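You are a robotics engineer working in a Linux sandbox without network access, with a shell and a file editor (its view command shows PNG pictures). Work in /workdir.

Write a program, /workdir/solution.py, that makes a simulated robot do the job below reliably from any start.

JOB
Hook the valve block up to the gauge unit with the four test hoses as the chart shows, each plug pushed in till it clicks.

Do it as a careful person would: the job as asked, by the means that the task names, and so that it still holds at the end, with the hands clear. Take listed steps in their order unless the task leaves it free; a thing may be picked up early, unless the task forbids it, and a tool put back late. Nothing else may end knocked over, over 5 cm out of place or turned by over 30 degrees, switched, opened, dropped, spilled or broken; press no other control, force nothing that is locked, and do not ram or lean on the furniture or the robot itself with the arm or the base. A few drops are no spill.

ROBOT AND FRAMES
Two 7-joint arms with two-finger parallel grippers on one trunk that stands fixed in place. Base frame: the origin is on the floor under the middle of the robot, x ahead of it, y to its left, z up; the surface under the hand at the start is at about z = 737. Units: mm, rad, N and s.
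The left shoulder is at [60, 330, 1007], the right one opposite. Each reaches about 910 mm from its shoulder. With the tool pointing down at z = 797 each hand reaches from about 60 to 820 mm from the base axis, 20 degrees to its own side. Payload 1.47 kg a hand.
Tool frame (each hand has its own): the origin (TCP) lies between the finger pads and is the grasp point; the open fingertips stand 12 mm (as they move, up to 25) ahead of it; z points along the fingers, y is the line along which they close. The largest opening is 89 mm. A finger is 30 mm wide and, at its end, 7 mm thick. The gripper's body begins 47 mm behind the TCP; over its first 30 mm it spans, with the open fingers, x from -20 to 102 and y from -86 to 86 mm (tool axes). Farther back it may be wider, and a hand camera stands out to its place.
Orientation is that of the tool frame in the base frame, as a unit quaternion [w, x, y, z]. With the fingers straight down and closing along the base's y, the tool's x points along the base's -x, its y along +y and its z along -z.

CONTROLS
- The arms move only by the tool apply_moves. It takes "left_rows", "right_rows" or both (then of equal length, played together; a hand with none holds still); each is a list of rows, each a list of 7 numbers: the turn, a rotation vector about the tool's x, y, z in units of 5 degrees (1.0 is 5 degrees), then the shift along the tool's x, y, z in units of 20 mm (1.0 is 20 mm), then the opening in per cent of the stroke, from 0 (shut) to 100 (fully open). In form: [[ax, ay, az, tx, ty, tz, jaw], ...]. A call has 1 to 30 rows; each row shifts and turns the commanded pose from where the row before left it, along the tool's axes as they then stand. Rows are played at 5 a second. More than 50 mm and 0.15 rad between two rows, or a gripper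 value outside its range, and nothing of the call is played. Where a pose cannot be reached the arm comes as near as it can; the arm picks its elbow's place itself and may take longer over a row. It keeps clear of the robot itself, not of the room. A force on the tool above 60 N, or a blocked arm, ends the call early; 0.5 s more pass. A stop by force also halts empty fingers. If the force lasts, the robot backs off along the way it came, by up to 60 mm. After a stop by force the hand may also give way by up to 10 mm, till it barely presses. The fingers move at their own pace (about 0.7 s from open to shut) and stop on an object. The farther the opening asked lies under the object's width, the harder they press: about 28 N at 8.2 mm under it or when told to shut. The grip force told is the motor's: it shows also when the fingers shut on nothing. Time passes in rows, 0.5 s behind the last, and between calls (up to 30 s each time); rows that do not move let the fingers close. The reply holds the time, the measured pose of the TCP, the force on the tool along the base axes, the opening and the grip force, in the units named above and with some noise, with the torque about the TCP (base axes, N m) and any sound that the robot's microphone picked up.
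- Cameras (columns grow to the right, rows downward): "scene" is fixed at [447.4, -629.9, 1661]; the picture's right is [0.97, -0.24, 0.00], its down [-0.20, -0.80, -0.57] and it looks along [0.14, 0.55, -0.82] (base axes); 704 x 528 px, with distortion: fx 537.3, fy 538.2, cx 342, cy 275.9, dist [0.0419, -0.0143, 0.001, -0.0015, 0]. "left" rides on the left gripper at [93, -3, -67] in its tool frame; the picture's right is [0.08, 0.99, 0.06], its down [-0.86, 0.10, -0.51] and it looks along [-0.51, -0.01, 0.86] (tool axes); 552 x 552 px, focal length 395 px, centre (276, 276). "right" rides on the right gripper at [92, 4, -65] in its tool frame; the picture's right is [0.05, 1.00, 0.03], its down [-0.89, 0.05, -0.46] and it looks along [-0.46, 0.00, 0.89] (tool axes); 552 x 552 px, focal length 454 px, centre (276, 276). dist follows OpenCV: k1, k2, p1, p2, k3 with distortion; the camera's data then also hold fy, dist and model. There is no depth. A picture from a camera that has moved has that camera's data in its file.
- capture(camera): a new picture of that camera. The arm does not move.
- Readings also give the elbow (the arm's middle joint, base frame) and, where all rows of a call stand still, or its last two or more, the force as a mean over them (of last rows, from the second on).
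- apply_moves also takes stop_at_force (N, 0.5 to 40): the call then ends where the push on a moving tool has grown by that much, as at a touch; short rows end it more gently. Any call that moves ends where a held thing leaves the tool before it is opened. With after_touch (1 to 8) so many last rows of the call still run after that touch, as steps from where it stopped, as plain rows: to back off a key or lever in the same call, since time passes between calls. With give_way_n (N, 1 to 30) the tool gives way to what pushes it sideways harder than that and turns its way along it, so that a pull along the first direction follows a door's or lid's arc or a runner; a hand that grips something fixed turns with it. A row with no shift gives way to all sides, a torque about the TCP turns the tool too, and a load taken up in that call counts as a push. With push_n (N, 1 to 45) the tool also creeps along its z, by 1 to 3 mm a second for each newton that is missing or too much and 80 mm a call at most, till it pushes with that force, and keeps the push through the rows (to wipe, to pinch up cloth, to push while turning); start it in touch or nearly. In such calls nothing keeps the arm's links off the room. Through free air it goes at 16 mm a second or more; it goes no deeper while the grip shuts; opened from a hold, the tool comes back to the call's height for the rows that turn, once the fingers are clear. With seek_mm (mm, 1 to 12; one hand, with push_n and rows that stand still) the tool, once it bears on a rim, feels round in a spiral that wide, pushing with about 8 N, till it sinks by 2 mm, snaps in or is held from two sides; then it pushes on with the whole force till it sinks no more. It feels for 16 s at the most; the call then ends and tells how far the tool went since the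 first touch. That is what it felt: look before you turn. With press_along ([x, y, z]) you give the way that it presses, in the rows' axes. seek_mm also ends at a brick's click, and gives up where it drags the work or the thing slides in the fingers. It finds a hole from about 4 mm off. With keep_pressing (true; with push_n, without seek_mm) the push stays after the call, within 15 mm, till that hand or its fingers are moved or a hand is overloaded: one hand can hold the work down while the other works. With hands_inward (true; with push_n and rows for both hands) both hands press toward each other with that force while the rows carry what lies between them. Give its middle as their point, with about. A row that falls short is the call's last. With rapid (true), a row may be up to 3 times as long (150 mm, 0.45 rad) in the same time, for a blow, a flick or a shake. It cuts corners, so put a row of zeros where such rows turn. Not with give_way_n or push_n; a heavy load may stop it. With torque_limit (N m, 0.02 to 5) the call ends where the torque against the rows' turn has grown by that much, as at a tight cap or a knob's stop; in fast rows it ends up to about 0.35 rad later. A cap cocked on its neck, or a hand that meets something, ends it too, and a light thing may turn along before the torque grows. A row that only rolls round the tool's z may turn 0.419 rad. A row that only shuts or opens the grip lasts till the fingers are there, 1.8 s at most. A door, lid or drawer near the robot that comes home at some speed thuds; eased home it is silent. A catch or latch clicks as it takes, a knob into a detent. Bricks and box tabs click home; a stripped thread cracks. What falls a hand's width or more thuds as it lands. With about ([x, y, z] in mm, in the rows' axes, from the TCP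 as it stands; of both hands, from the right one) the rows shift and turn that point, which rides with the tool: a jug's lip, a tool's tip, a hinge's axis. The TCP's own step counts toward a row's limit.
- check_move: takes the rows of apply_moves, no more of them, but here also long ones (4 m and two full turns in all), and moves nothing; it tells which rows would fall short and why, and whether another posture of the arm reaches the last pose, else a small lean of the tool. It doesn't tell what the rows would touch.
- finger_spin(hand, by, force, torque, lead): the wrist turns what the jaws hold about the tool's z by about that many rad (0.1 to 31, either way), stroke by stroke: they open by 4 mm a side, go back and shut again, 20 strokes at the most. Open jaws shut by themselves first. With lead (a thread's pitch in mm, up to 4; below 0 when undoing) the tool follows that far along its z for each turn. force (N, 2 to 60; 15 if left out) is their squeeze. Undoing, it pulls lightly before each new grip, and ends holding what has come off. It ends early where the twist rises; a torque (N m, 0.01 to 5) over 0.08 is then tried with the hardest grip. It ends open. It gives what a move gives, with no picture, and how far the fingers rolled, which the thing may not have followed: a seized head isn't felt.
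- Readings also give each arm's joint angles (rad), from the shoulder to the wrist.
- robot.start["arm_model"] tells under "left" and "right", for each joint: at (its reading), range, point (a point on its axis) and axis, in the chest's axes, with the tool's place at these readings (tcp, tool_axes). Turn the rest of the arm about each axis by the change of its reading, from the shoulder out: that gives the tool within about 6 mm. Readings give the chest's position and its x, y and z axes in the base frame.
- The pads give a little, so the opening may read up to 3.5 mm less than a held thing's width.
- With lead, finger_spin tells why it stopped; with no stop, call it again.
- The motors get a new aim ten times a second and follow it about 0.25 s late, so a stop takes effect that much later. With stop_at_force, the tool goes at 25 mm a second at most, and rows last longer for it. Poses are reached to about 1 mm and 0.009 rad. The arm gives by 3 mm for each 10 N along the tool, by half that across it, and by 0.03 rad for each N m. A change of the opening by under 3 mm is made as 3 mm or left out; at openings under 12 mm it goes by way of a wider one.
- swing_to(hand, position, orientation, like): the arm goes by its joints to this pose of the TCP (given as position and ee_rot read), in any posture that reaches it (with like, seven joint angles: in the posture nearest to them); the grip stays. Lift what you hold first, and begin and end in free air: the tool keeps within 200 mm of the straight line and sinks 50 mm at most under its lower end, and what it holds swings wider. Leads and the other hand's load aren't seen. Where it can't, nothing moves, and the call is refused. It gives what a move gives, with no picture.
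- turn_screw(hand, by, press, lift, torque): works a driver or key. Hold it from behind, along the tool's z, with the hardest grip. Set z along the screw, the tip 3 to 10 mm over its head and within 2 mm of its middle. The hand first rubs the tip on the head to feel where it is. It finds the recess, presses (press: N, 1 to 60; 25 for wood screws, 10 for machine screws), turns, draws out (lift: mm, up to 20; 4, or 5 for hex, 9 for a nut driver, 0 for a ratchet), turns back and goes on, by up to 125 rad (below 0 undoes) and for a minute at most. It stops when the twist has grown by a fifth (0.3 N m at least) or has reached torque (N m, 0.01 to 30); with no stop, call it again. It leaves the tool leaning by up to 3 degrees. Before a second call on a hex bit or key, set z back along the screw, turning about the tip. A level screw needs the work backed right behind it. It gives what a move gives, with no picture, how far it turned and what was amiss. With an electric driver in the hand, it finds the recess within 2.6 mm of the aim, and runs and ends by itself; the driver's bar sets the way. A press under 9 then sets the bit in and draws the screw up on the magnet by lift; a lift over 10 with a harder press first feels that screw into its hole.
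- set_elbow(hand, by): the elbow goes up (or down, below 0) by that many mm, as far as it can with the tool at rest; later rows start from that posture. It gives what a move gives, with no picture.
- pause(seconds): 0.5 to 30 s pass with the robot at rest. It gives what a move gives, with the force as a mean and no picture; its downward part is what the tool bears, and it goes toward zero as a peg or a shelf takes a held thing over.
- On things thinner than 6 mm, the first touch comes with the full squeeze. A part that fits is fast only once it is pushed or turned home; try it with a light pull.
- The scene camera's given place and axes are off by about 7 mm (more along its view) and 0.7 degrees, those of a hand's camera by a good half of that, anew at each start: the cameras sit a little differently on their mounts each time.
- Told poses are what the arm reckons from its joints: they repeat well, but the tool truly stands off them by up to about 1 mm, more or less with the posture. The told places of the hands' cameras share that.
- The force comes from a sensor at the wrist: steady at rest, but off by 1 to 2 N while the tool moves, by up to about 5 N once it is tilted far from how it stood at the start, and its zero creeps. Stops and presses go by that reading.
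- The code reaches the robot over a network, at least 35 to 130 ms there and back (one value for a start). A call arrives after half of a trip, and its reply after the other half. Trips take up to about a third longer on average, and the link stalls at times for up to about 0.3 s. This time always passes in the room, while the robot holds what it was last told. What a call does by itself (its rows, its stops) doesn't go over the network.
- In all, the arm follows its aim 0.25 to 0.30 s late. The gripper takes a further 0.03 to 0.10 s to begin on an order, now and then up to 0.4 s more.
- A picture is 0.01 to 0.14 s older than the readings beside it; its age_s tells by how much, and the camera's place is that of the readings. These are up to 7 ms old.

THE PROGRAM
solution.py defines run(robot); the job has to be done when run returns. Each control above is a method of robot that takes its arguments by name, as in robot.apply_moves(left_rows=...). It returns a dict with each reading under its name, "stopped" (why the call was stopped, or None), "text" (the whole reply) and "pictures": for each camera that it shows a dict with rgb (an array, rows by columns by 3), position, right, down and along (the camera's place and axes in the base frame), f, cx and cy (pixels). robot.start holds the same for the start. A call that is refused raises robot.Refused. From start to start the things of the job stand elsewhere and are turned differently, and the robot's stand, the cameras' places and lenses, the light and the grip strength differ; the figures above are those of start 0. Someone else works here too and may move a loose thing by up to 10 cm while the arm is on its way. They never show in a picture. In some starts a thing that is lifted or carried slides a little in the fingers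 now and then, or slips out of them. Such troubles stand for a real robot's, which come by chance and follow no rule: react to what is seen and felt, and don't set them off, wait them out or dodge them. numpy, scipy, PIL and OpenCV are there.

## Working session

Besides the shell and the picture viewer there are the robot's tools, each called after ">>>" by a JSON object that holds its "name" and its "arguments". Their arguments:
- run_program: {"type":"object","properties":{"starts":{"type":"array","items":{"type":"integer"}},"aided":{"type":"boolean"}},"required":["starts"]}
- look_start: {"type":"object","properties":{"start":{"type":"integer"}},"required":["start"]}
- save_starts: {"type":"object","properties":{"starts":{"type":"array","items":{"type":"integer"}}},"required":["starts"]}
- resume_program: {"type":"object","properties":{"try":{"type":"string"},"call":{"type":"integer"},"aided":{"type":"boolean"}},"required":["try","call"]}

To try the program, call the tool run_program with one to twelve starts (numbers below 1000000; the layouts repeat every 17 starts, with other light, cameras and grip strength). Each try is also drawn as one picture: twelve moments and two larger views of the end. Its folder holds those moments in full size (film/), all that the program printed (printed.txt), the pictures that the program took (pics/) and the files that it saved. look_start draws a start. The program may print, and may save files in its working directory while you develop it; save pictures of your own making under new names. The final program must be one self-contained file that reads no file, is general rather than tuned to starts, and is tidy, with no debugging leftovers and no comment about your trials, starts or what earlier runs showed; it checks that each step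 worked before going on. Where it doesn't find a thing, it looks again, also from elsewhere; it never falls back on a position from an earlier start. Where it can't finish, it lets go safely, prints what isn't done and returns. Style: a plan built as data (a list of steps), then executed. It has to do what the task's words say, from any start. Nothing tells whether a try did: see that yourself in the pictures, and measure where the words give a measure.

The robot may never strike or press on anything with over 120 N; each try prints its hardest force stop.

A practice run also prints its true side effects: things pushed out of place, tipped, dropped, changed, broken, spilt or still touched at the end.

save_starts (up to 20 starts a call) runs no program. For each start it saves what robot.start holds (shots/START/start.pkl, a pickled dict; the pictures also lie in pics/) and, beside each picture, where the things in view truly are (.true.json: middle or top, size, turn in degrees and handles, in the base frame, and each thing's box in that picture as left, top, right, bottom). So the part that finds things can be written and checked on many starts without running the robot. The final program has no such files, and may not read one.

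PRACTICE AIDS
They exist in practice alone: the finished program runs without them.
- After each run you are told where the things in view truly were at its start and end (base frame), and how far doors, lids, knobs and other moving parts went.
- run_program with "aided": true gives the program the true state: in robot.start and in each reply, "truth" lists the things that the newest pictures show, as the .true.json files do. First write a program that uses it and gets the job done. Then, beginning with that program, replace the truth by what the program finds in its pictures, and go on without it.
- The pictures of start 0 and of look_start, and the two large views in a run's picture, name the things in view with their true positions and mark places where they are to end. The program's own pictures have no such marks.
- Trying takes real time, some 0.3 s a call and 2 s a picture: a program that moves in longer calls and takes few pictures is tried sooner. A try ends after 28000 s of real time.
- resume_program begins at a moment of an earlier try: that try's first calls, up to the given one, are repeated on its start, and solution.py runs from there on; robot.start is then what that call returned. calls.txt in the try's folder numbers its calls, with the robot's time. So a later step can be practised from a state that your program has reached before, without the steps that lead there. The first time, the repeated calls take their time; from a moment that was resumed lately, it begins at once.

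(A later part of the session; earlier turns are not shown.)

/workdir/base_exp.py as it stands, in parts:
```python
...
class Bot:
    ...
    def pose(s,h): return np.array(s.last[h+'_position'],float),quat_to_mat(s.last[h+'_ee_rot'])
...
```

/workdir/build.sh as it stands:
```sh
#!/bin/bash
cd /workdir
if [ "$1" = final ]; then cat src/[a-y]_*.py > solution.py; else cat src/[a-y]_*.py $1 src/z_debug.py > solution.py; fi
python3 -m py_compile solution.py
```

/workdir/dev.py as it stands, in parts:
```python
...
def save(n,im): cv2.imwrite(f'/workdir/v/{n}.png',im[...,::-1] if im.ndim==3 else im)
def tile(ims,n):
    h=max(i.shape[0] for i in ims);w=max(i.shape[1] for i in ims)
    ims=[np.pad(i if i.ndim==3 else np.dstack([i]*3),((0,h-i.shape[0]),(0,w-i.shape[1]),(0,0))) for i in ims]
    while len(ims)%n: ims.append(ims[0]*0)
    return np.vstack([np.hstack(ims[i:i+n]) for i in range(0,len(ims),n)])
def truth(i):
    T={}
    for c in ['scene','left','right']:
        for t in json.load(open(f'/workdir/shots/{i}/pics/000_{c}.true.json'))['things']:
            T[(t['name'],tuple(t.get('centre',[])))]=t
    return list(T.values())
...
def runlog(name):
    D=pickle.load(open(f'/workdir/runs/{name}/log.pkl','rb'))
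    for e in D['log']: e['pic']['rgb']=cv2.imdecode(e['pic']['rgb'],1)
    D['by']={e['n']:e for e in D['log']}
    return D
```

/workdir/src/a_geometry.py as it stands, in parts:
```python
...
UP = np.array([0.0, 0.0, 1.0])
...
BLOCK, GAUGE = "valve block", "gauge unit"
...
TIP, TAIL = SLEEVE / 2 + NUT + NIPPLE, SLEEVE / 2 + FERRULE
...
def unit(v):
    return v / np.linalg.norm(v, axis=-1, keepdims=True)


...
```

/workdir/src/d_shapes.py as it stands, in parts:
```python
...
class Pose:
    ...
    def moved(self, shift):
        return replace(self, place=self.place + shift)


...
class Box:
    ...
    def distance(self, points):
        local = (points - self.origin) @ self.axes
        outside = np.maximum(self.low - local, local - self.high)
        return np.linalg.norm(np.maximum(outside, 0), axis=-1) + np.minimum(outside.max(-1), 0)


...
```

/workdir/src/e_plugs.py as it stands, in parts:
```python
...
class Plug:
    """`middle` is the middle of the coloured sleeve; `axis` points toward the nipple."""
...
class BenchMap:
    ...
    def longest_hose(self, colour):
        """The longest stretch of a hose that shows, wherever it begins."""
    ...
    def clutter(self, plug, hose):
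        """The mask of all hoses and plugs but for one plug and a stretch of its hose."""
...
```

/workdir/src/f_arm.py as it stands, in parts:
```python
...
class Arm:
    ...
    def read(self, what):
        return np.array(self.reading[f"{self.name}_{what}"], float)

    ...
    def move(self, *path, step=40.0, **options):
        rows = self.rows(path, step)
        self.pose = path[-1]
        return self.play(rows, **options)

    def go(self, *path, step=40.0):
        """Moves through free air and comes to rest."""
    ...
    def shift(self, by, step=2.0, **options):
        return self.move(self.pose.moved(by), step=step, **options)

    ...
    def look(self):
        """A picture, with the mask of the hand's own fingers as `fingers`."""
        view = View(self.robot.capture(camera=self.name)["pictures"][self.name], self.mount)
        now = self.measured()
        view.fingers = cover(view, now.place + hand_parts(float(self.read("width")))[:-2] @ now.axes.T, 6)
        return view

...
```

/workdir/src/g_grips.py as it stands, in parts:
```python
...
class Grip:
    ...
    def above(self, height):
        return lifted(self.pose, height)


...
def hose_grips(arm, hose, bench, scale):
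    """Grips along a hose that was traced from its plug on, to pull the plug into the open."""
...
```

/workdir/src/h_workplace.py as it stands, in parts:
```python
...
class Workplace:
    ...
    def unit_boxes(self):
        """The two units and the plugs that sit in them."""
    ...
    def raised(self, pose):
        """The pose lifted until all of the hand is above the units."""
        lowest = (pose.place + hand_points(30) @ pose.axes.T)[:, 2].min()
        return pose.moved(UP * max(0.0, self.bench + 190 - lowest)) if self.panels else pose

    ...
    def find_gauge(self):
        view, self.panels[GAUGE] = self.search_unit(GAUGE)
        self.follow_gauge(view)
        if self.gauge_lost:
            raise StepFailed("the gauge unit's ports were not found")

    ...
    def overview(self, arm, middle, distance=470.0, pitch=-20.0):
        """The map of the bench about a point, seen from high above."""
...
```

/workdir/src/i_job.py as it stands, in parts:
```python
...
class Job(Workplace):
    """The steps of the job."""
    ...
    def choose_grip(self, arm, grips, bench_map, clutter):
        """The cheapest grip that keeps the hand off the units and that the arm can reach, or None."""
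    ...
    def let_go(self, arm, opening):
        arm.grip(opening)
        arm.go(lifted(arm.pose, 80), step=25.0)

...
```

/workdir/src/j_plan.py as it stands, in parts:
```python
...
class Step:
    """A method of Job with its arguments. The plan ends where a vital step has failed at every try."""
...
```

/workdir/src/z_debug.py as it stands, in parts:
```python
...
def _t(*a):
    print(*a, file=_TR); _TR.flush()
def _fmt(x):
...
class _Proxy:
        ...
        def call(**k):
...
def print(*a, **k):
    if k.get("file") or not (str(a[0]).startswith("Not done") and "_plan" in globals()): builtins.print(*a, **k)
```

```bash
cd /workdir && cat src/a_geometry.py src/z_debug.py x_shove.py dev.py; cat tr.sh ev.sh t_stats2.py
```

```text
"""Connects the valve block to the gauge unit with the four test hoses, as the chart shows.

The hand cameras find the ports, read the chart and find the plugs. From that a plan is
built as a list of steps and then executed. Lengths are in mm, angles in degrees.
"""
import contextlib
import functools
import itertools
from dataclasses import dataclass, replace

import cv2
import numpy as np
from scipy import ndimage
from scipy.optimize import least_squares, linear_sum_assignment
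from scipy.spatial import cKDTree
from scipy.spatial.transform import Rotation

UP = np.array([0.0, 0.0, 1.0])
AHEAD = np.array([1.0, 0.0, 0.0])
LEFT = np.array([0.0, 1.0, 0.0])
COLOURS = ("red", "green", "blue", "white")
BLOCK, GAUGE = "valve block", "gauge unit"
OTHER = {BLOCK: GAUGE, GAUGE: BLOCK}
HAND_OF = {BLOCK: "left", GAUGE: "right"}
SIDE_OF = {"left": 1.0, "right": -1.0}

# Shapes of the things at scale 1; the scale itself is measured.
PORT_PITCH = {BLOCK: 48.0, GAUGE: 72.0}
PORT_HEIGHT = {BLOCK: 42.0, GAUGE: 43.0}
LABEL_RISE = {BLOCK: 22.2, GAUGE: 22.0}
LABEL_SIZE = (18.0, 16.0)
RING_FLATS = (18.0, 10.0)
PLUG_RADIUS = 7.0
SLEEVE, NUT, NIPPLE, FERRULE = 24.0, 10.0, 11.0, 10.0
TIP, TAIL = SLEEVE / 2 + NUT + NIPPLE, SLEEVE / 2 + FERRULE
HOSE_RADIUS, HOSE_LENGTH = 2.4, 510.0

STROKE = 88.7


class StepFailed(Exception):
    """A step did not have the effect that it was meant to have."""


# ---------------------------------------------------------------- geometry

def unit(v):
    return v / np.linalg.norm(v, axis=-1, keepdims=True)


def heading(yaw):
    return np.array([np.cos(np.radians(yaw)), np.sin(np.radians(yaw)), 0.0])


def yaw_of(v):
    return float(np.degrees(np.arctan2(v[1], v[0])))


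def wrap(angle):
    return (angle + 180.0) % 360.0 - 180.0


def tool_axes(yaw, pitch=0.0, roll=0.0):
    """Tool facing `yaw` with its camera behind it; the fingers lean that way by `pitch`."""
    turn = Rotation.from_euler("ZXY", [yaw, roll, -pitch], degrees=True)
    return turn.as_matrix() @ np.diag([-1.0, 1.0, -1.0])


def angle_between(a, b):
    return float(np.degrees(Rotation.from_matrix(a.T @ b).magnitude()))


class View:
    """A hand camera's picture. `mount` holds the camera's measured turn and shift on its bracket."""

    def __init__(self, picture, mount=np.zeros(6)):
        self.rgb = np.ascontiguousarray(picture["rgb"])
        self.focal = float(picture["f"])
        self.middle = np.array([picture["cx"], picture["cy"]], float) - 0.5
        told = np.array([picture["right"], picture["down"], picture["along"]], float).T
        self.told = np.array(picture["position"], float), Rotation.from_matrix(told).as_matrix()
        self.remount(mount)

    def remount(self, mount):
        self.origin = self.told[0] + self.told[1] @ mount[3:]
        self.axes = self.told[1] @ Rotation.from_rotvec(np.radians(mount[:3])).as_matrix()

    def project(self, points):
        local = (np.asarray(points, float) - self.origin) @ self.axes
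        return local[..., :2] / np.maximum(local[..., 2:], 1.0) * self.focal + self.middle

    def shows(self, points, margin=0.0):
        pixels = self.project(points)
        size = np.array(self.rgb.shape[1::-1]) - 1
        return np.all((pixels >= margin) & (pixels <= size - margin), axis=-1)

    def ray(self, pixels):
        flat = (np.asarray(pixels, float) - self.middle) / self.focal
        return unit(np.concatenate([flat, np.ones_like(flat[..., :1])], -1) @ self.axes.T)

    def meet(self, pixels, point, normal):
        """Where the rays through the pixels meet a plane."""
        rays = self.ray(pixels)
        return self.origin + rays * (((point - self.origin) @ normal) / (rays @ normal))[..., None]

    def sample(self, points, image=None):
        """The picture's values at a two-dimensional array of points in space."""
        return sample_pixels(self.rgb if image is None else image, self.project(points))


def sample_pixels(image, pixels):
    pixels = np.clip(pixels, -1e4, 1e4).astype(np.float32)
    return cv2.remap(image.astype(np.float32), pixels[..., 0], pixels[..., 1], cv2.INTER_LINEAR,
                     borderMode=cv2.BORDER_REPLICATE)


def flat_grid(half_width, half_height, step):
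    columns, rows = (step * np.arange(-round(h / step), round(h / step) + 1) for h in (half_width, half_height))
    return np.meshgrid(columns, rows)


def plane_grid(middle, right, down, half_width, half_height, step):
    u, v = flat_grid(half_width, half_height, step)
    return middle + u[..., None] * right + v[..., None] * down


def peak_of(score):
    """Offset (columns, rows) of a map's highest point from its middle; None if it lies on the border."""
    row, column = np.unravel_index(np.argmax(score), score.shape)
    if not (0 < row < score.shape[0] - 1 and 0 < column < score.shape[1] - 1):
        return None
    lines = score[row, column - 1:column + 2], score[row - 1:row + 2, column]
    fine = [0.5 * (a - c) / min(a - 2 * b + c, -1e-9) for a, b, c in lines]
    return np.array([column, row]) + fine - (np.array(score.shape[::-1]) - 1) / 2




# ---- development wrapper
import pickle, time, traceback
np.set_printoptions(suppress=True, precision=1, linewidth=200)
_LOG = []; _TR = open("trace.txt", "w"); _N = [0, 0.0]
def _t(*a):
    print(*a, file=_TR); _TR.flush()
def _fmt(x):
    if isinstance(x, Plug): return f"Plug({x.colour} {x.middle} ax{np.round(x.axis*100)} s{x.score:.2f})"
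    if isinstance(x, Pose): return f"Pose({x.place} {x.angles})"
    if isinstance(x, Grip): return f"Grip({_fmt(x.pose)} w{x.opening:.0f} b{x.behind:.0f} {'DIRECT' if x.direct else 'RELAY'} c{x.cost:.0f})"
    if isinstance(x, Panel): return f"Panel({x.middle} y{x.yaw:.1f} s{x.scale:.3f})"
    if isinstance(x, (View, BenchMap, Workplace)): return f"#{getattr(getattr(x,'view',x),'n','')}"
    if isinstance(x, Arm): return x.name
    if isinstance(x, dict): return str(list(x))[:60]
    if isinstance(x, (tuple, list)): return "(" + " ".join(_fmt(y) for y in x[:5]) + ")"
    if isinstance(x, float): return f"{x:.2f}"
    return str(x)[:70]
def _wrap(owner, name, args=False):
    f = owner[name] if isinstance(owner, dict) else getattr(owner, name, None)
    if f is None: return
    def g(*a, **k):
        if args: _t(f"[{_N[0]}] >> {name}", _fmt(a))
        try: r = f(*a, **k)
        except Exception as e:
            _t(f"[{_N[0]}] !! {name}", repr(e)[:200]); raise
        if r is not None: _t(f"[{_N[0]}] == {name}", _fmt(r))
        return r
    if isinstance(owner, dict): owner[name] = g
    else: setattr(owner, name, g)
for _n in ("calibrate", "sighted"): _wrap(globals(), _n)
for _n in ("examine", "grip_on_hose", "choose_grip", "take", "in_hand", "sits_well", "free_place", "enter_port", "push", "insert", "sight_port", "is_seated", "follow_gauge"): _wrap(Job, _n)
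for _n in ("connect", "lay_down", "find_gauge", "finish", "push_by_shoulder", "inspect", "free_hose", "shove_gauge"): _wrap(Job, _n, True)
_wrap(BenchMap, "right_edge")
_look = Arm.look
def _look2(self):
    v = _look(self); v.n = _N[0]; _LOG.append(dict(n=_N[0], hand=self.name, mount=self.mount.copy(), pic=self.robot.pic, reading={k: x for k, x in self.reading.items() if k not in ("pictures", "truth")}, truth=self.robot.truth)); return v
Arm.look = _look2
_FITS = []
def _logfit(f):
    def g(view, guess, scale, spread):
        r = f(view, guess, scale, spread); _FITS.append((f.__name__, view.n, vars(guess), scale, spread, vars(r)))
        if spread[0] == 4: _t(f"[{_N[0]}] == seated?", _fmt(r), r.middle - guess.middle)
        return r
    return g
fit_rims = _logfit(fit_rims); fit_sleeve = _logfit(fit_sleeve)
class _Proxy:
    def __init__(s, r): s._r = r; s.start = r.start; s.Refused = r.Refused
    def __getattr__(s, name):
        def call(**k):
            if _N[1] > globals().get("_CAP", 900): raise RuntimeError("dev time cap")
            r = getattr(s._r, name)(**k); _N[0] += 1
            if name == "capture":
                s.pic = r["pictures"][k["camera"]]; s.truth = r.get("truth"); _t(f"  {_N[0]} pic {k['camera']}")
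            elif name == "check_move": _t(f"  {_N[0]} check", r["text"][:150])
            else:
                h = k.get("hand") or ("right" if "right_rows" in k else "left"); _N[1] = r["time_s"]
                odd = [l[:110] for l in r["text"].split("\n") if not l.startswith(("left_", "right_", "chest", "time_s")) and "joints allow" not in l and not l.startswith("stops so far")]
                _t(f"  {_N[0]} t{r['time_s']:.0f} {name[:5]} {h[0]} n{len(k.get(h + '_rows', []))} {r[h + '_position']} F{r[h + '_force']} w{r[h + '_width']} e{r[h + '_elbow'][2]:.0f} q{np.array(r[h + '_joint angles'])}", *odd, *([f"L{r['left_position']}{r['left_force']}"] if h == "right" and r["left_force"][2] > 8 else []))
            return r
        return call
_JOB = []; _init = Job.__init__
def _init2(self, robot): _init(self, robot); _JOB.append(self)
Job.__init__ = _init2
_run = run
def run(robot):
    t = time.time(); p = _Proxy(robot)
    try: _run(p)
    except Exception: print("DEV CAP" if _N[1] > globals().get("_CAP", 900) else traceback.format_exc()[-600:])
    j = _JOB[0]
    for e in _LOG: e["pic"] = dict(e["pic"], rgb=cv2.imencode(".png", e["pic"]["rgb"])[1])
    pickle.dump(dict(log=_LOG, fits=_FITS, panels={k: vars(v) for k, v in j.panels.items()}, edge=j.edge), open("log.pkl", "wb"))
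    print(f"real {time.time() - t:.0f}s cpu {time.process_time():.0f}s")
import builtins
def print(*a, **k):
    if k.get("file") or not (str(a[0]).startswith("Not done") and "_plan" in globals()): builtins.print(*a, **k)

_CAP = 330
_plan = 0
def _peek(self):
    self.find_gauge(); _t("PANEL", _fmt(self.panels[GAUGE]))
def _shove(self, aside, h, up, distance):
        arm, panel = self.call(GAUGE), self.panels[GAUGE]
        way = unit(panel.inward + up * UP)
        touch = Pose(panel.middle + self.scale * (aside * panel.rightward + (h - 43) * UP), panel.yaw, 25.0)
        touch = touch.moved(-touch.axes @ [-15, 0, fingertip(0)])
        ready = touch.moved(-15 * way)
        arm.opening = 0.0
        arm.go(self.raised(arm.pose), self.raised(ready), ready, touch.moved(-4 * way))
        self.gauge_lost = True
        self.push(arm, way, arm.read("force"), touch.place - 20 * way, 20 + distance)
        arm.look(); _t("TRUE", [(t['centre'],t['yaw'],t['tilt']) for t in self.robot.truth if t['name']=='gauge unit'])
        arm.go(ready, step=4.0)
        arm.go(self.raised(ready), step=20.0)
Job.peek = _peek; Job.shove = _shove
def plan_connections(job):
    return [Step("shove", (137, 76, 0.35, 20.0), tries=1), Step("peek"), Step("shove", (72, 134, 0.0, 14.0), tries=1), Step("peek"), Step("shove", (72, 134, 0.3, 14.0), tries=1), Step("peek")]
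ROUNDS = 1
import numpy as np,cv2,pickle,json
from scipy.spatial.transform import Rotation as Rot
np.set_printoptions(suppress=True,precision=2,linewidth=170)
def camR(p):
    M=np.array([p['right'],p['down'],p['along']],float).T
    u,_,v=np.linalg.svd(M); return u@v
def proj(p,X):
    c=(np.asarray(X,float)-p['position'])@camR(p)
    x=c[...,0]/c[...,2];y=c[...,1]/c[...,2]
    if 'dist' in p:
        k1,k2,p1,p2,k3=p['dist'];r=x*x+y*y;g=1+k1*r+k2*r*r+k3*r**3
        x,y=x*g+2*p1*x*y+p2*(r+2*x*x),y*g+p1*(r+2*y*y)+2*p2*x*y
    uv=np.stack([x*p['f']+p['cx'],y*p.get('fy',p['f'])+p['cy']],-1)
    uv[c[...,2]<=0]=-1e4
    return uv
def ray(p,uv):
    d=camR(p)@np.array([(uv[0]-p['cx'])/p['f'],(uv[1]-p['cy'])/p['f'],1]);return d/np.linalg.norm(d)
def tri(obs):
    A=np.zeros((3,3));b=np.zeros(3)
    for p,uv in obs:
        d=ray(p,uv);M=np.eye(3)-np.outer(d,d);A+=M;b+=M@p['position']
    return np.linalg.solve(A,b)
def rect(p,o,u,v,ur,vr,res):
    a=np.arange(ur[0],ur[1],res);b=np.arange(vr[0],vr[1],res)
    X=np.asarray(o,float)+a[None,:,None]*np.asarray(u,float)+b[:,None,None]*np.asarray(v,float)
    uv=proj(p,X).astype(np.float32)
    return cv2.remap(p['rgb'],uv[...,0],uv[...,1],cv2.INTER_CUBIC)
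def save(n,im): cv2.imwrite(f'/workdir/v/{n}.png',im[...,::-1] if im.ndim==3 else im)
def tile(ims,n):
    h=max(i.shape[0] for i in ims);w=max(i.shape[1] for i in ims)
    ims=[np.pad(i if i.ndim==3 else np.dstack([i]*3),((0,h-i.shape[0]),(0,w-i.shape[1]),(0,0))) for i in ims]
    while len(ims)%n: ims.append(ims[0]*0)
    return np.vstack([np.hstack(ims[i:i+n]) for i in range(0,len(ims),n)])
def truth(i):
    T={}
    for c in ['scene','left','right']:
        for t in json.load(open(f'/workdir/shots/{i}/pics/000_{c}.true.json'))['things']:
            T[(t['name'],tuple(t.get('centre',[])))]=t
    return list(T.values())
def shot(i): return pickle.load(open(f'/workdir/shots/{i}/start.pkl','rb'))
S7=[1,2,5,6,7,8,10,11,13,14,15,16]
def log7(i):
    L=pickle.load(open(f'/workdir/runs/007_start{i}/log.pkl','rb'))
    T={}
    for t,c,r in L:
        for x in r['truth']: T[(x['name'],tuple(np.round(np.array(x['centre'])/5)))]=x
    return [r['pictures'][c] for t,c,r in L],list(T.values())
def runlog(name):
    D=pickle.load(open(f'/workdir/runs/{name}/log.pkl','rb'))
    for e in D['log']: e['pic']['rgb']=cv2.imdecode(e['pic']['rgb'],1)
    D['by']={e['n']:e for e in D['log']}
    return D
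#!/bin/bash
# tr.sh RUN FROM TO : calls of a trace
awk -v a=$2 -v b=$3 '{n=$1; gsub(/[\[\]]/,"",n); if(n+0>=a && n+0<=b) print }' runs/$1/trace.txt | sed 's/ q\[[^]]*\]//; s/stopped in row \([0-9]*\) ([a-z]* hand): the force on the tool changed.*/STOP\1/' | sed "s/ apply//; s/, / /g" | cut -c1-170
#!/bin/bash
# ev.sh RUN : main events
grep -E '^\[.*(>> connect|!!|choose_grip|free_place|finish|grip_on_hose|sits_well False|>> push_by)' runs/$1/trace.txt | grep -v '!! connect.*\(close on\|slipped\|free place\)' | sed 's/StepFailed//; s/Grip(Pose//; s/  */ /g; s/>> push_by_shoulder.*/shoulder/' | cut -c1-${2:-130}
import sys,re,collections
for run in sys.argv[1:]:
    out=[]
    for l in open(f'runs/{run}/trace.txt'):
        m=re.search(r'>> connect \(# (\w)\w* (\w)',l)
        if m: out.append('| '+m[1]+m[2].upper())
        m=re.search(r'== push (\S+)',l)
        if m: out.append(f'{float(m[1]):.0f}')
        if 'heard: snap' in l: out.append('*')
        if '>> push_by' in l: out.append('S')
        if '>> lay_down' in l: out.append('L' if re.search(r' b(-16|0|8) ',l) else 'H')
        if '>> finish' in l: out.append('FIN')
        if '>> shove' in l: out.append('SHOVE')
        if 'sits_well False' in l: out.append('bad')
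        if '!! connect' in l: out.append('!'+('slip' if 'slipped' in l else 'miss' if 'close on' in l else 'short' if 'short' in l else l[-30:-3]))
    print(run[-7:],' '.join(out).replace('* ','*'))
```

```bash
cd /workdir && ls runs | tail -12 && python3 -c "
from dev import *
for i in (0,14,16):
    print(i)
    for t in truth(i):
        if 'plug' not in t['name'] or 'white' in t['name']: print('  ',t['name'],t.get('centre'),t.get('size'),t.get('yaw'),t.get('tilt'))
D=runlog('020_start14'); print([e['n'] for e in D['log']][:30])
D0=runlog('020_start0'); print([e['n'] for e in D0['log']][:30])
save('a',tile([D['log'][13]['pic']['rgb'],D0['log'][13]['pic']['rgb'],D['log'][6]['pic']['rgb'],D0['log'][6]['pic']['rgb']],2))
"
```

```text
020_start12
020_start14
020_start16
020_start3
020_start5
020_start8
021_start0
021_start14
022_start0
022_start14
023_start14
023_start31
0
   red gauge hose [629.0, -187.0, 740.0] None None None
   green gauge hose [453.0, -129.0, 741.0] None None None
   white gauge hose [681.0, -119.0, 740.0] None None None
   white hose plug [622.0, 146.0, 744.0] [15.0, 17.0, 48.0] 120.0 90
   white hose plug [697.0, -389.0, 744.0] [15.0, 17.0, 48.0] 69.0 90
   blue gauge hose [436.0, -49.0, 740.0] None None None
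14
   red gauge hose [584.0, -3.0, 736.0] None None None
   green gauge hose [500.0, -51.0, 735.0] None None None
   white gauge hose [688.0, -122.0, 735.0] None None None
   white hose plug [644.0, 153.0, 740.0] [15.0, 18.0, 48.0] 100.0 90
   white hose plug [724.0, -397.0, 743.0] [15.0, 18.0, 48.0] 148.0 99
   blue gauge hose [556.0, -90.0, 735.0] None None None
   bag sealer time dial [616.0, -589.0, 925.0] None None None
16
   red gauge hose [637.0, -90.0, 744.0] None None None
   green gauge hose [541.0, -14.0, 743.0] None None None
   white gauge hose [433.0, 17.0, 744.0] None None None
   white hose plug [172.0, 57.0, 741.0] [15.0, 17.0, 47.0] -119.0 100
   white hose plug [678.0, -97.0, 748.0] [15.0, 17.0, 47.0] -31.0 89
   blue gauge hose [616.0, -161.0, 745.0] None None None
[4, 6, 8, 10, 12, 14, 18, 20, 22, 24, 26, 28, 30, 32, 34, 36, 40, 42, 44, 51, 53, 75, 77, 91, 93, 105, 107, 114, 116, 133]
[4, 6, 8, 10, 12, 14, 18, 20, 22, 24, 26, 28, 30, 32, 37, 39, 41, 54, 56, 63, 65, 83, 85, 92, 94, 111, 113, 120, 122, 140]
```

View /workdir/v/a.png

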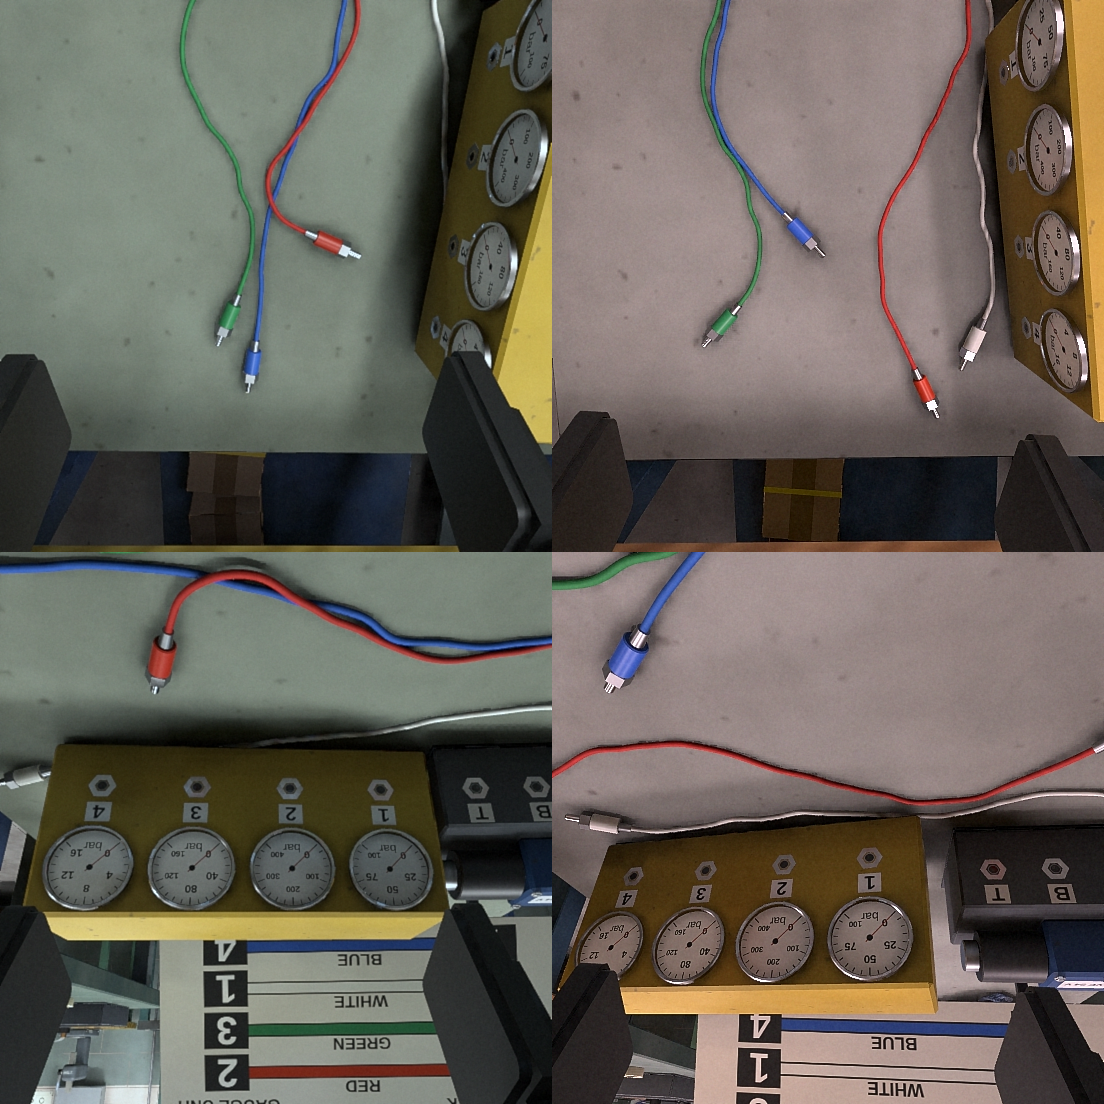

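```bash
cd /workdir && python3 -c "
from dev import *
for r in ('020_start14','023_start31','020_start0','020_start1'):
    D=runlog(r)
    for e in D['log'][6:8]:
        print(r,[ (t['centre'],t.get('size'),t.get('yaw'),t.get('tilt')) for t in e['truth'] if t['name']=='gauge unit'])
    print({k:(v['middle'],v['yaw'],v['scale']) for k,v in D['panels'].items()}, D['edge'])
D=runlog('020_start14')
print({t['name']:t.get('centre') for e in D['log'][:16] for t in e['truth'] if 'hose' not in t['name']})
"; grep -n -E '>> lay_down|>> connect' runs/020_start14/trace.txt | sed 's/  */ /g' | cut -c1-170 | tail -14
```

```text
020_start14 [([744.0, -186.0, 810.0], [323.0, 97.0, 154.0], -96.0, 1)]
020_start14 [([744.0, -186.0, 810.0], [323.0, 97.0, 154.0], -96.0, 1)]
{'valve block': (array([713.3 ,  93.48, 777.19]), np.float64(-1.5940503571163982), np.float64(1.080923313617431)), 'gauge unit': (array([ 696.69, -178.31,  780.14]), np.float64(-5.35192729724341), np.float64(1.0763255042989126))} (array([ 534.27, -454.36,  740.25]), np.float64(-2.0))
023_start31 [([744.0, -186.0, 810.0], [323.0, 97.0, 154.0], -96.0, 1)]
023_start31 [([744.0, -186.0, 810.0], [323.0, 97.0, 154.0], -96.0, 1)]
{'valve block': (array([713.7 ,  92.24, 777.8 ]), np.float64(-1.8053341484119316), np.float64(1.0776091428657613)), 'gauge unit': (array([ 724.95, -196.54,  779.24]), np.float64(3.6084457786073187), np.float64(1.068711581009698))} (array([ 534.54, -453.89,  740.29]), np.float64(-2.0))
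020_start0 [([760.0, -233.0, 813.0], [318.0, 95.0, 152.0], -79.0, 0)]
020_start0 [([760.0, -233.0, 813.0], [318.0, 95.0, 152.0], -79.0, 0)]
{'valve block': (array([701.4 ,  52.86, 781.53]), np.float64(4.286553292982693), np.float64(1.0591373998273312)), 'gauge unit': (array([ 711.63, -242.73,  782.66]), np.float64(11.293441852539422), np.float64(1.0584320881067957))} (array([ 551.7 , -514.66,  744.5 ]), np.float64(4.0))
020_start1 [([717.0, -285.0, 820.0], [315.0, 95.0, 150.0], -93.0, 0)]
020_start1 [([717.0, -285.0, 820.0], [315.0, 95.0, 150.0], -93.0, 0)]
{'valve block': (array([689.55,  -8.91, 789.72]), np.float64(-2.7733593592293424), np.float64(1.0496336571307905)), 'gauge unit': (array([ 669.06, -281.98,  789.59]), np.float64(-3.260043743126655), np.float64(1.0506558660331555))} (array([ 508.74, -554.95,  752.36]), np.float64(-3.0))
{'bag sealer time dial': [616.0, -589.0, 925.0], 'gauge unit': [744.0, -186.0, 810.0]}
433:[326] >> connect (# white valve block 2)
452:[340] >> connect (# white valve block 2)
471:[354] >> connect (# white valve block 2)
490:[368] >> connect (# white gauge unit 0)
500:[375] >> connect (# white gauge unit 0)
511:[383] >> connect (# white gauge unit 0)
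540:[399] >> connect (# white valve block 2)
561:[414] >> connect (# white valve block 2)
576:[424] >> lay_down (# left Pose([484.3 170.3 760.7] [287.8 14. 0. ]) Grip(Pose([652.4 71.6 760.7] [287.8 14. 0. ]) w18 b64 RELAY c108))
596:[439] >> lay_down (# left Pose([503.3 173.5 757.8] [100.8 0. 0. ]) Grip(Pose([632.2 87.9 757.8] [100.8 0. 0. ]) w18 b49 RELAY c92))
620:[458] >> connect (# white valve block 2)
639:[472] >> connect (# white gauge unit 0)
650:[480] >> connect (# white gauge unit 0)
661:[488] >> connect (# white gauge unit 0)
```

```bash
cd /workdir
cat > x_peel.py <<'E'

_CAP = 330
_plan = 0
def _peek(self):
    self.find_gauge(); _t("PANEL", _fmt(self.panels[GAUGE]))
def _peel(self, colour):
    arm, panel = self.call(GAUGE), self.panels[GAUGE]
    bench_map = self.overview(arm, panel.middle - 90 * panel.inward - 60 * panel.rightward, 430.0)
    hose = bench_map.longest_hose(colour)
    gaps = unit_boxes(panel)[0].distance(hose)
    k = int(np.argmin(gaps)); _t("GAPS", len(hose), k, gaps[::3])
    part = max(hose[k:], hose[k::-1], key=len)
    axis = unit(part[0] - part[4])
    plug = Plug(colour, part[0] + TAIL * self.scale * axis, axis)
    grip = self.choose_grip(arm, list(hose_grips(arm, part, self.bench, self.scale)), bench_map, bench_map.clutter(plug, part))
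    self.tried.append(grip)
    arm.opening = grip.opening
    arm.go(self.raised(grip.above(80)), grip.above(80), grip.above(22))
    arm.move(grip.above(-5), step=2.5, stop_at_force=4.0)
    arm.grip(0.0)
    arm.go(arm.pose.moved(8 * UP - 10 * panel.inward))
    reach = np.linalg.norm(grip.point - part[0])
    side = np.sign((part[0] - grip.point) @ panel.rightward)
    way = unit(-panel.inward + 0.5 * side * panel.rightward)
    goal = part[0] + 0.9 * reach * way
    arm.move(arm.pose.moved((goal - grip.point) * [1, 1, 0] + 10 * panel.inward), step=10.0, stop_at_force=6.0)
    for _ in range(36):
        arm.shift(7 * way, step=7.0)
        if np.linalg.norm(arm.read("force")) > 25: break
    arm.look(); _t("TRUE", [(t['centre'],t['yaw'],t['tilt']) for t in self.robot.truth if t['name']=='gauge unit'])
    self.let_go(arm, 30.0)
    self.gauge_lost = True
Job.peek = _peek; Job.peel = _peel
def plan_connections(job):
    return [Step("peel", ("white",), tries=1), Step("peek")]
ROUNDS = 1
E
./build.sh x_peel.py
```

```text
(no output)
```

>>> {"name": "run_program", "arguments": {"starts": [14,31,0], "aided": true}}

```text
start 14: the program ran to its end; ended at 134 s after 97 calls; force stops 0; side effects: none; picture: runs/024_start14/film.png
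truly, at the start (base frame, mm): red gauge hose middle [584.0, -3.0, 736.0]; red hose plug middle [661.0, 251.0, 740.0], turned 60.0 degrees; red hose plug middle [595.0, -228.0, 740.0], turned -50.0 degrees; green gauge hose middle [500.0, -51.0, 735.0]; green hose plug middle [521.0, 195.0, 740.0], turned 113.0 degrees; green hose plug middle [484.0, -307.0, 740.0], turned 66.0 degrees; white gauge hose middle [688.0, -122.0, 735.0]; white hose plug middle [644.0, 153.0, 740.0], turned 100.0 degrees; white hose plug middle [724.0, -397.0, 743.0], turned 148.0 degrees; blue gauge hose middle [556.0, -90.0, 735.0]; blue hose plug middle [558.0, 179.0, 740.0], turned 92.0 degrees; blue hose plug middle [509.0, -359.0, 740.0], turned 80.0 degrees; bag sealer time dial middle [616.0, -589.0, 925.0], turned to 60.0 degrees (shut 0.0, open 120.0)
truly, at the end (base frame, mm): red gauge hose middle [552.0, -16.0, 736.0]; red hose plug middle [656.0, 240.0, 740.0], turned 68.0 degrees; red hose plug middle [553.0, -254.0, 740.0], turned 147.0 degrees; green gauge hose middle [493.0, -53.0, 735.0]; green hose plug middle [521.0, 195.0, 740.0], turned 113.0 degrees; green hose plug middle [485.0, -317.0, 740.0], turned 83.0 degrees; white gauge hose middle [536.0, -224.0, 738.0]; white hose plug middle [528.0, -112.0, 741.0], turned -159.0 degrees; white hose plug middle [697.0, -385.0, 743.0], turned 180.0 degrees; blue gauge hose middle [531.0, -93.0, 735.0]; blue hose plug middle [558.0, 179.0, 740.0], turned 96.0 degrees; blue hose plug middle [508.0, -366.0, 740.0], turned 83.0 degrees; bag sealer time dial middle [616.0, -589.0, 925.0], turned to 60.0 degrees (shut 0.0, open 120.0); gauge unit middle [721.0, -182.0, 810.0], turned -103.0 degrees
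truly, parts that move: bag sealer time dial turns from 0 (shut) to 120 (open) degrees: 60 at the start, 60 to 60 on the way, 60 at the end
real 239s cpu 8s

start 31: the program ran to its end; ended at 125 s after 96 calls; force stops 0; side effects: none; picture: runs/024_start31/film.png
truly, at the start (base frame, mm): red gauge hose middle [585.0, -4.0, 736.0]; red hose plug middle [661.0, 253.0, 740.0], turned 57.0 degrees; red hose plug middle [595.0, -243.0, 740.0], turned -77.0 degrees; green gauge hose middle [500.0, -51.0, 735.0]; green hose plug middle [520.0, 196.0, 740.0], turned 113.0 degrees; green hose plug middle [484.0, -308.0, 740.0], turned 67.0 degrees; white gauge hose middle [688.0, -122.0, 735.0]; white hose plug middle [644.0, 153.0, 740.0], turned 100.0 degrees; white hose plug middle [724.0, -397.0, 743.0], turned 148.0 degrees; blue gauge hose middle [557.0, -90.0, 735.0]; blue hose plug middle [558.0, 179.0, 740.0], turned 96.0 degrees; blue hose plug middle [509.0, -360.0, 740.0], turned 82.0 degrees
truly, at the end (base frame, mm): red gauge hose middle [530.0, -31.0, 736.0]; red hose plug middle [648.0, 218.0, 740.0], turned 63.0 degrees; red hose plug middle [514.0, -277.0, 740.0], turned 136.0 degrees; green gauge hose middle [484.0, -56.0, 735.0]; green hose plug middle [520.0, 196.0, 740.0], turned 113.0 degrees; green hose plug middle [486.0, -322.0, 740.0], turned 106.0 degrees; white gauge hose middle [512.0, -249.0, 737.0]; white hose plug middle [466.0, -159.0, 744.0], turned -3.0 degrees; white hose plug middle [669.0, -386.0, 743.0], turned 163.0 degrees; blue gauge hose middle [511.0, -104.0, 735.0]; blue hose plug middle [561.0, 167.0, 740.0], turned 85.0 degrees; blue hose plug middle [510.0, -377.0, 740.0], turned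 98.0 degrees; gauge unit middle [714.0, -181.0, 810.0], turned -105.0 degrees
real 267s cpu 8s

start 0: the program ran to its end; ended at 154 s after 94 calls; force stops 0; side effects: none; picture: runs/024_start0/film.png
truly, at the start (base frame, mm): red gauge hose middle [629.0, -187.0, 740.0]; red hose plug middle [569.0, 45.0, 744.0], turned 141.0 degrees; red hose plug middle [659.0, -443.0, 744.0], turned 119.0 degrees; green gauge hose middle [453.0, -129.0, 741.0]; green hose plug middle [503.0, 132.0, 744.0], turned 75.0 degrees; green hose plug middle [438.0, -384.0, 744.0], turned 48.0 degrees; white gauge hose middle [681.0, -119.0, 740.0]; white hose plug middle [622.0, 146.0, 744.0], turned 120.0 degrees; white hose plug middle [697.0, -389.0, 744.0], turned 69.0 degrees; blue gauge hose middle [436.0, -49.0, 740.0]; blue hose plug middle [384.0, 204.0, 744.0], turned 70.0 degrees; blue hose plug middle [525.0, -286.0, 744.0], turned 138.0 degrees
truly, at the end (base frame, mm): red gauge hose middle [629.0, -187.0, 740.0]; red hose plug middle [569.0, 45.0, 744.0], turned 141.0 degrees; red hose plug middle [659.0, -443.0, 744.0], turned 119.0 degrees; green gauge hose middle [453.0, -129.0, 741.0]; green hose plug middle [503.0, 132.0, 744.0], turned 74.0 degrees; green hose plug middle [438.0, -384.0, 744.0], turned 52.0 degrees; white gauge hose middle [680.0, -119.0, 740.0]; white hose plug middle [622.0, 146.0, 744.0], turned 117.0 degrees; white hose plug middle [700.0, -391.0, 744.0], turned 77.0 degrees; blue gauge hose middle [436.0, -49.0, 740.0]; blue hose plug middle [384.0, 204.0, 744.0], turned 81.0 degrees; blue hose plug middle [525.0, -286.0, 744.0], turned 136.0 degrees
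real 141s cpu 7s
```

```bash
cd /workdir && grep -E 'GAPS|choose_grip|TRUE' runs/024_start14/trace.txt runs/024_start0/trace.txt | cut -c1-220; ./tr.sh 024_start14 44 84 | cut -c1-75 | awk 'NR<9||NR%2'; echo; ./tr.sh 024_start0 38 52 | cut -c1-90; python3 -c "
from dev import *
ims=[]
for r in ('024_start14','024_start31','024_start0'):
    D=runlog(r); ims+=[D['log'][-1]['pic']['rgb']]
save('a',tile(ims,3))"
```

```text
runs/024_start14/trace.txt:GAPS 40 39 [139.  124.7 110.3  96.4  83.1  70.5  62.2  51.5  42.8  37.5  31.8  26.2  21.2  18.5]
runs/024_start14/trace.txt:[46] == choose_grip Grip(Pose([667.6  -6.4 761.7] [-37.  32.   0.]) w24 b94 RELAY c139)
runs/024_start14/trace.txt:TRUE [([721.0, -182.0, 810.0], -103.0, 0)]
runs/024_start0/trace.txt:GAPS 70 0 [ 4.4  8.  10.3 13.2 16.2 16.  14.1 14.  15.6 16.1 13.2 12.  12.1 13.  16.  20.9 27.8 34.7 39.6 47.5 56.6 70.5 77.3 83.1]
runs/024_start0/trace.txt:[43] == choose_grip Grip(Pose([ 679.6 -423.5  765.9] [ 9.7 32.   0. ]) w24 b333 RELAY c199)
runs/024_start0/trace.txt:TRUE []
  44 t69 r n10 [596.0 -53.4 1053.1] F[0.4 -0.1 -0.3] w88.9 e1254
  45 pic right
  46 check every row is in reach
[46] == choose_grip Grip(Pose([667.6  -6.4 761.7] [-37.  32.   0.]) w24 b94
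  47 t75 r n20 [667.1 -4.7 783.8] F[0.2 -0.2 -0.3] w24.7 e1105
  48 t78 r n11 [667.0 -4.1 762.3] F[0.2 -0.6 -0.1] w24.7 e1095 STOP11
  49 t79 r n3 [667.0 -4.5 762.3] F[0.4 -0.8 -0.5] w3.9 e1095
  50 t80 r n2 [657.5 -5.5 769.7] F[0.5 -2.7 -0.9] w3.9 e1104
  51 t85 r n10 [623.5 -95.4 769.6] F[0.1 0.0 -0.4] w3.9 e1153
  53 t87 r n1 [610.8 -99.5 769.5] F[0.3 -0.1 -0.8] w3.9 e1160
  55 t88 r n1 [597.3 -104.5 769.5] F[0.2 -0.1 -0.7] w3.9 e1167
  57 t90 r n1 [584.4 -109.5 770.0] F[0.2 0.2 -0.7] w3.9 e1174
  59 t92 r n1 [571.1 -114.6 769.6] F[0.2 -0.2 -0.6] w3.9 e1177
  61 t94 r n1 [558.4 -119.2 769.8] F[0.6 0.1 -0.3] w3.9 e1183
  63 t95 r n1 [545.0 -123.9 769.9] F[0.9 0.1 -0.2] w3.9 e1188
  65 t97 r n1 [532.6 -129.0 769.9] F[1.3 -0.4 -0.7] w3.9 e1194
  67 t99 r n1 [519.5 -134.7 769.8] F[2.0 -0.4 -0.6] w3.9 e1199
  69 t100 r n1 [507.5 -139.5 769.9] F[5.3 -1.6 -0.8] w3.9 e1203
  71 t102 r n1 [496.2 -145.6 770.3] F[9.2 -2.9 -0.8] w3.9 e1206
  73 t104 r n1 [484.7 -151.9 771.3] F[12.3 -4.1 -1.3] w3.9 e1211
  75 t106 r n1 [472.6 -157.2 771.3] F[14.8 -5.1 -1.3] w3.9 e1211
  77 t107 r n1 [461.6 -163.2 771.7] F[20.3 -7.1 -1.7] w3.9 e1214
  79 t109 r n1 [448.9 -167.9 771.4] F[21.8 -7.5 -1.3] w3.9 e1217
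  81 t111 r n1 [435.4 -172.5 771.5] F[21.4 -7.1 -1.1] w3.9 e1221
  83 t112 r n1 [422.8 -177.0 771.3] F[23.2 -7.4 -1.5] w3.9 e1223

  38 t59 l n1 [530.2 109.5 1102.9] F[0.2 -0.3 -0.4] w88.7 e1298
  39 t62 l n7 [419.5 329.3 1116.5] F[0.1 -0.2 -0.2] w88.7 e1295
  40 t64 r n7 [608.9 -207.4 1067.3] F[0.0 -0.5 0.2] w88.7 e1274
  41 pic right
  42 check right hand would fall short: row 6 7 8 (row 6: joint 7 at its end (1 is at the 
  43 check every row is in reach
[43] == choose_grip Grip(Pose([ 679.6 -423.5  765.9] [ 9.7 32.   0. ]) w24 b333 RELAY c199
  44 t72 r n25 [677.9 -422.8 785.6] F[0.2 0.0 0.1] w24.1 e1177
  45 t74 r n11 [678.9 -422.2 766.6] F[-0.2 -0.3 0.5] w24.1 e1168 STOP11
  46 t76 r n3 [678.9 -422.3 766.6] F[0.0 -0.5 0.1] w0.0 e1169
  47 t78 r n2 [668.3 -424.7 774.4] F[0.2 0.0 0.3] w0.0 e1178
  48 t90 r n30 [503.4 -175.9 774.7] F[0.3 -0.3 0.2] w0.0 e1257
  49 t96 r n14 [426.7 -60.0 775.0] F[0.5 0.1 0.2] w0.0 e1260
  50 t98 r n2 [420.2 -58.2 775.2] F[0.4 -0.3 -0.1] w0.0 e1261
  51 t99 r n2 [413.3 -56.9 775.2] F[0.3 -0.1 0.1] w0.0 e1263
  52 t100 r n2 [407.0 -54.4 775.2] F[0.6 0.0 0.1] w0.0 e1264
```

View /workdir/v/a.png

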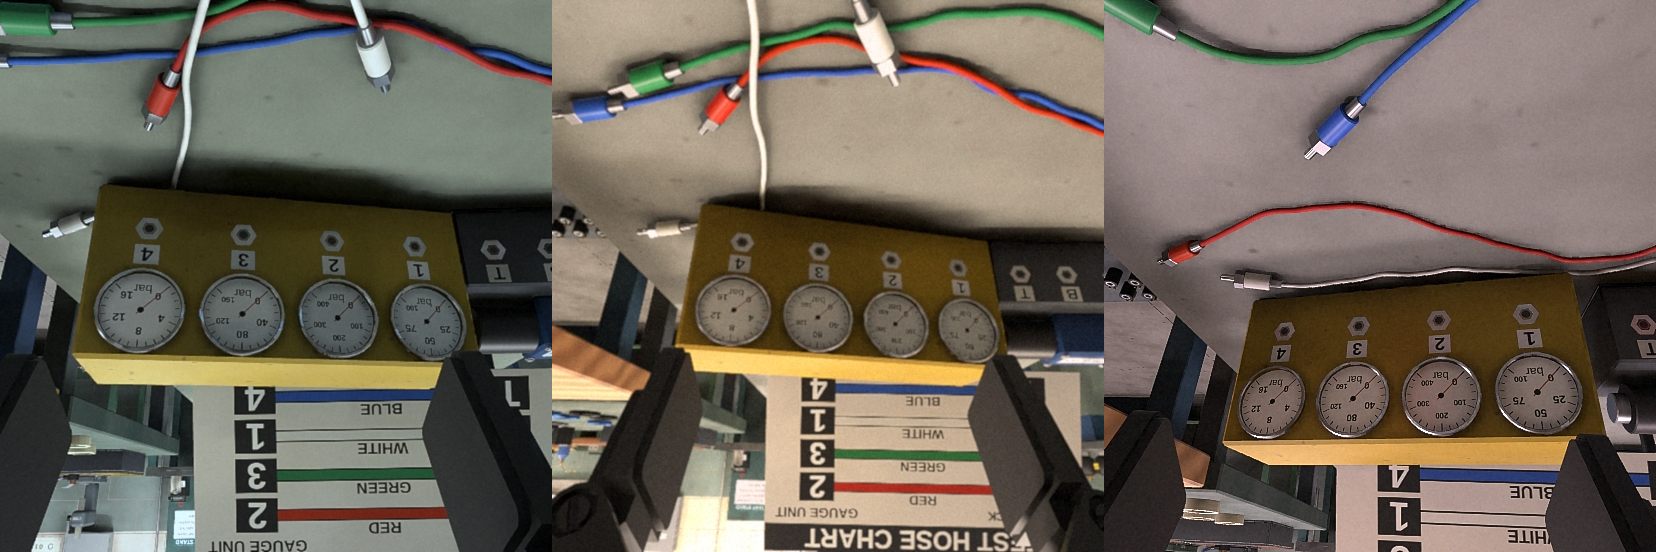

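```bash
cd /workdir && ./tr.sh 020_start14 326 341 | cut -c1-120; echo; for r in 0 1 3 5 8 10 12 14 16; do echo -n "$r: pics before first connect "; awk '/>> connect/{exit} /pic right/{r++} /pic left/{l++} END{print r,l}' runs/020_start$r/trace.txt; done; for r in 0 1 3 5 8 10 12 16; do grep -A1 -E '>> lay_down.* b[0-9]{2,3} ' runs/020_start$r/trace.txt | grep -c 'stopped'; done | xargs; python3 t_stats2.py 020_start{0,1,10,12,16}
```

```text
  326 t505 l n11 [419.1 330.5 1086.3] F[0.0 -0.1 0.2] w88.9 e1295
[326] >> connect (# white valve block 2)
  327 t507 l n8 [577.6 110.0 1096.4] F[-0.7 -0.4 0.8] w88.9 e1283
  328 pic left
  329 t510 l n6 [663.2 136.6 951.4] F[-0.4 -0.2 0.3] w88.9 e1236
  330 pic left
[330] == examine (Plug(white [646.2 140.4 740.4] ax[-19.  98.   0.] s0.95) #330)
  331 check every row is in reach
[331] == choose_grip Grip(Pose([637.7 162.  764.7] [281.1  28.   10. ]) w23 b-16 RELAY c74)
  332 t517 l n30 [632.5 160.1 954.5] F[-0.6 -0.4 0.3] w22.4 e1267
  333 t520 l n8 [635.8 161.7 786.7] F[-0.9 -0.8 2.7] w22.9 e1220
  334 t522 l n11 [637.4 161.5 771.2] F[-1.2 -1.6 2.6] w22.4 e1212 STOP9
  335 t524 l n3 [637.5 162.3 771.0] F[0.4 0.0 2.1] w10.9 e1212
  336 t525 l n3 [637.0 161.4 770.7] F[-2.1 -0.7 -0.2] w22.4 e1212
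  337 t527 l n5 [630.3 160.3 850.3] F[-0.4 -0.2 0.1] w22.4 e1249
[337] !! take StepFailed('the fingers did not close on it')
[337] !! connect StepFailed('the fingers did not close on it')
  338 t528 l n3 [630.3 160.4 850.3] F[-0.6 -0.2 0.1] w27.6 e1249
  339 t530 l n3 [629.7 160.6 954.7] F[-0.4 0.0 0.4] w27.6 e1277
  340 t536 l n29 [419.3 329.2 1086.1] F[-1.0 -1.0 0.2] w88.9 e1285
[340] >> connect (# white valve block 2)
  341 t538 l n8 [577.6 109.5 1095.6] F[-0.8 -0.7 0.5] w88.9 e1280

0: pics before first connect 8 7
1: pics before first connect 9 9
3: pics before first connect 8 7
5: pics before first connect 8 7
8: pics before first connect 8 9
10: pics before first connect 8 9
12: pics before first connect 9 7
14: pics before first connect 10 7
16: pics before first connect 9 9
0 0 0 0 0 1 0 0
_start0 | wV L *14 | rV *13 | bV *13 | gV *14 | wG L !short | wG !short | wG !short | bG *16 | gG *14 | rG !miss | rG H *14 | wG !slip | wG !short | wG !short | wG !short | wG !short | wG L !short
_start1 | bV *14 | rV *14 | gV *14 | wV *14 | wG ! no free place for the plug | wG L *13 | gG *14 | rG L *14 | bG *14
start10 | wV *15 | bV *14 | gV *14 | rV H H !short | rV *15 | wG L *13 | bG *14 | gG *14 | rG L *15
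start12 | bV *14 | wV 2 *12 | gV *12 | rV *14 | rG !slip | rG *14 | gG *15 | wG L *14 | bG *14
start16 | bV *21 | rV *12 | gV *15 | wV !miss | wV !miss | wV !short | gG *14 | wG *13 | rG 1 *12 | bG L *12 | wV !miss | wV !miss | wV !miss | wV !miss | wV !miss | wV !miss
```

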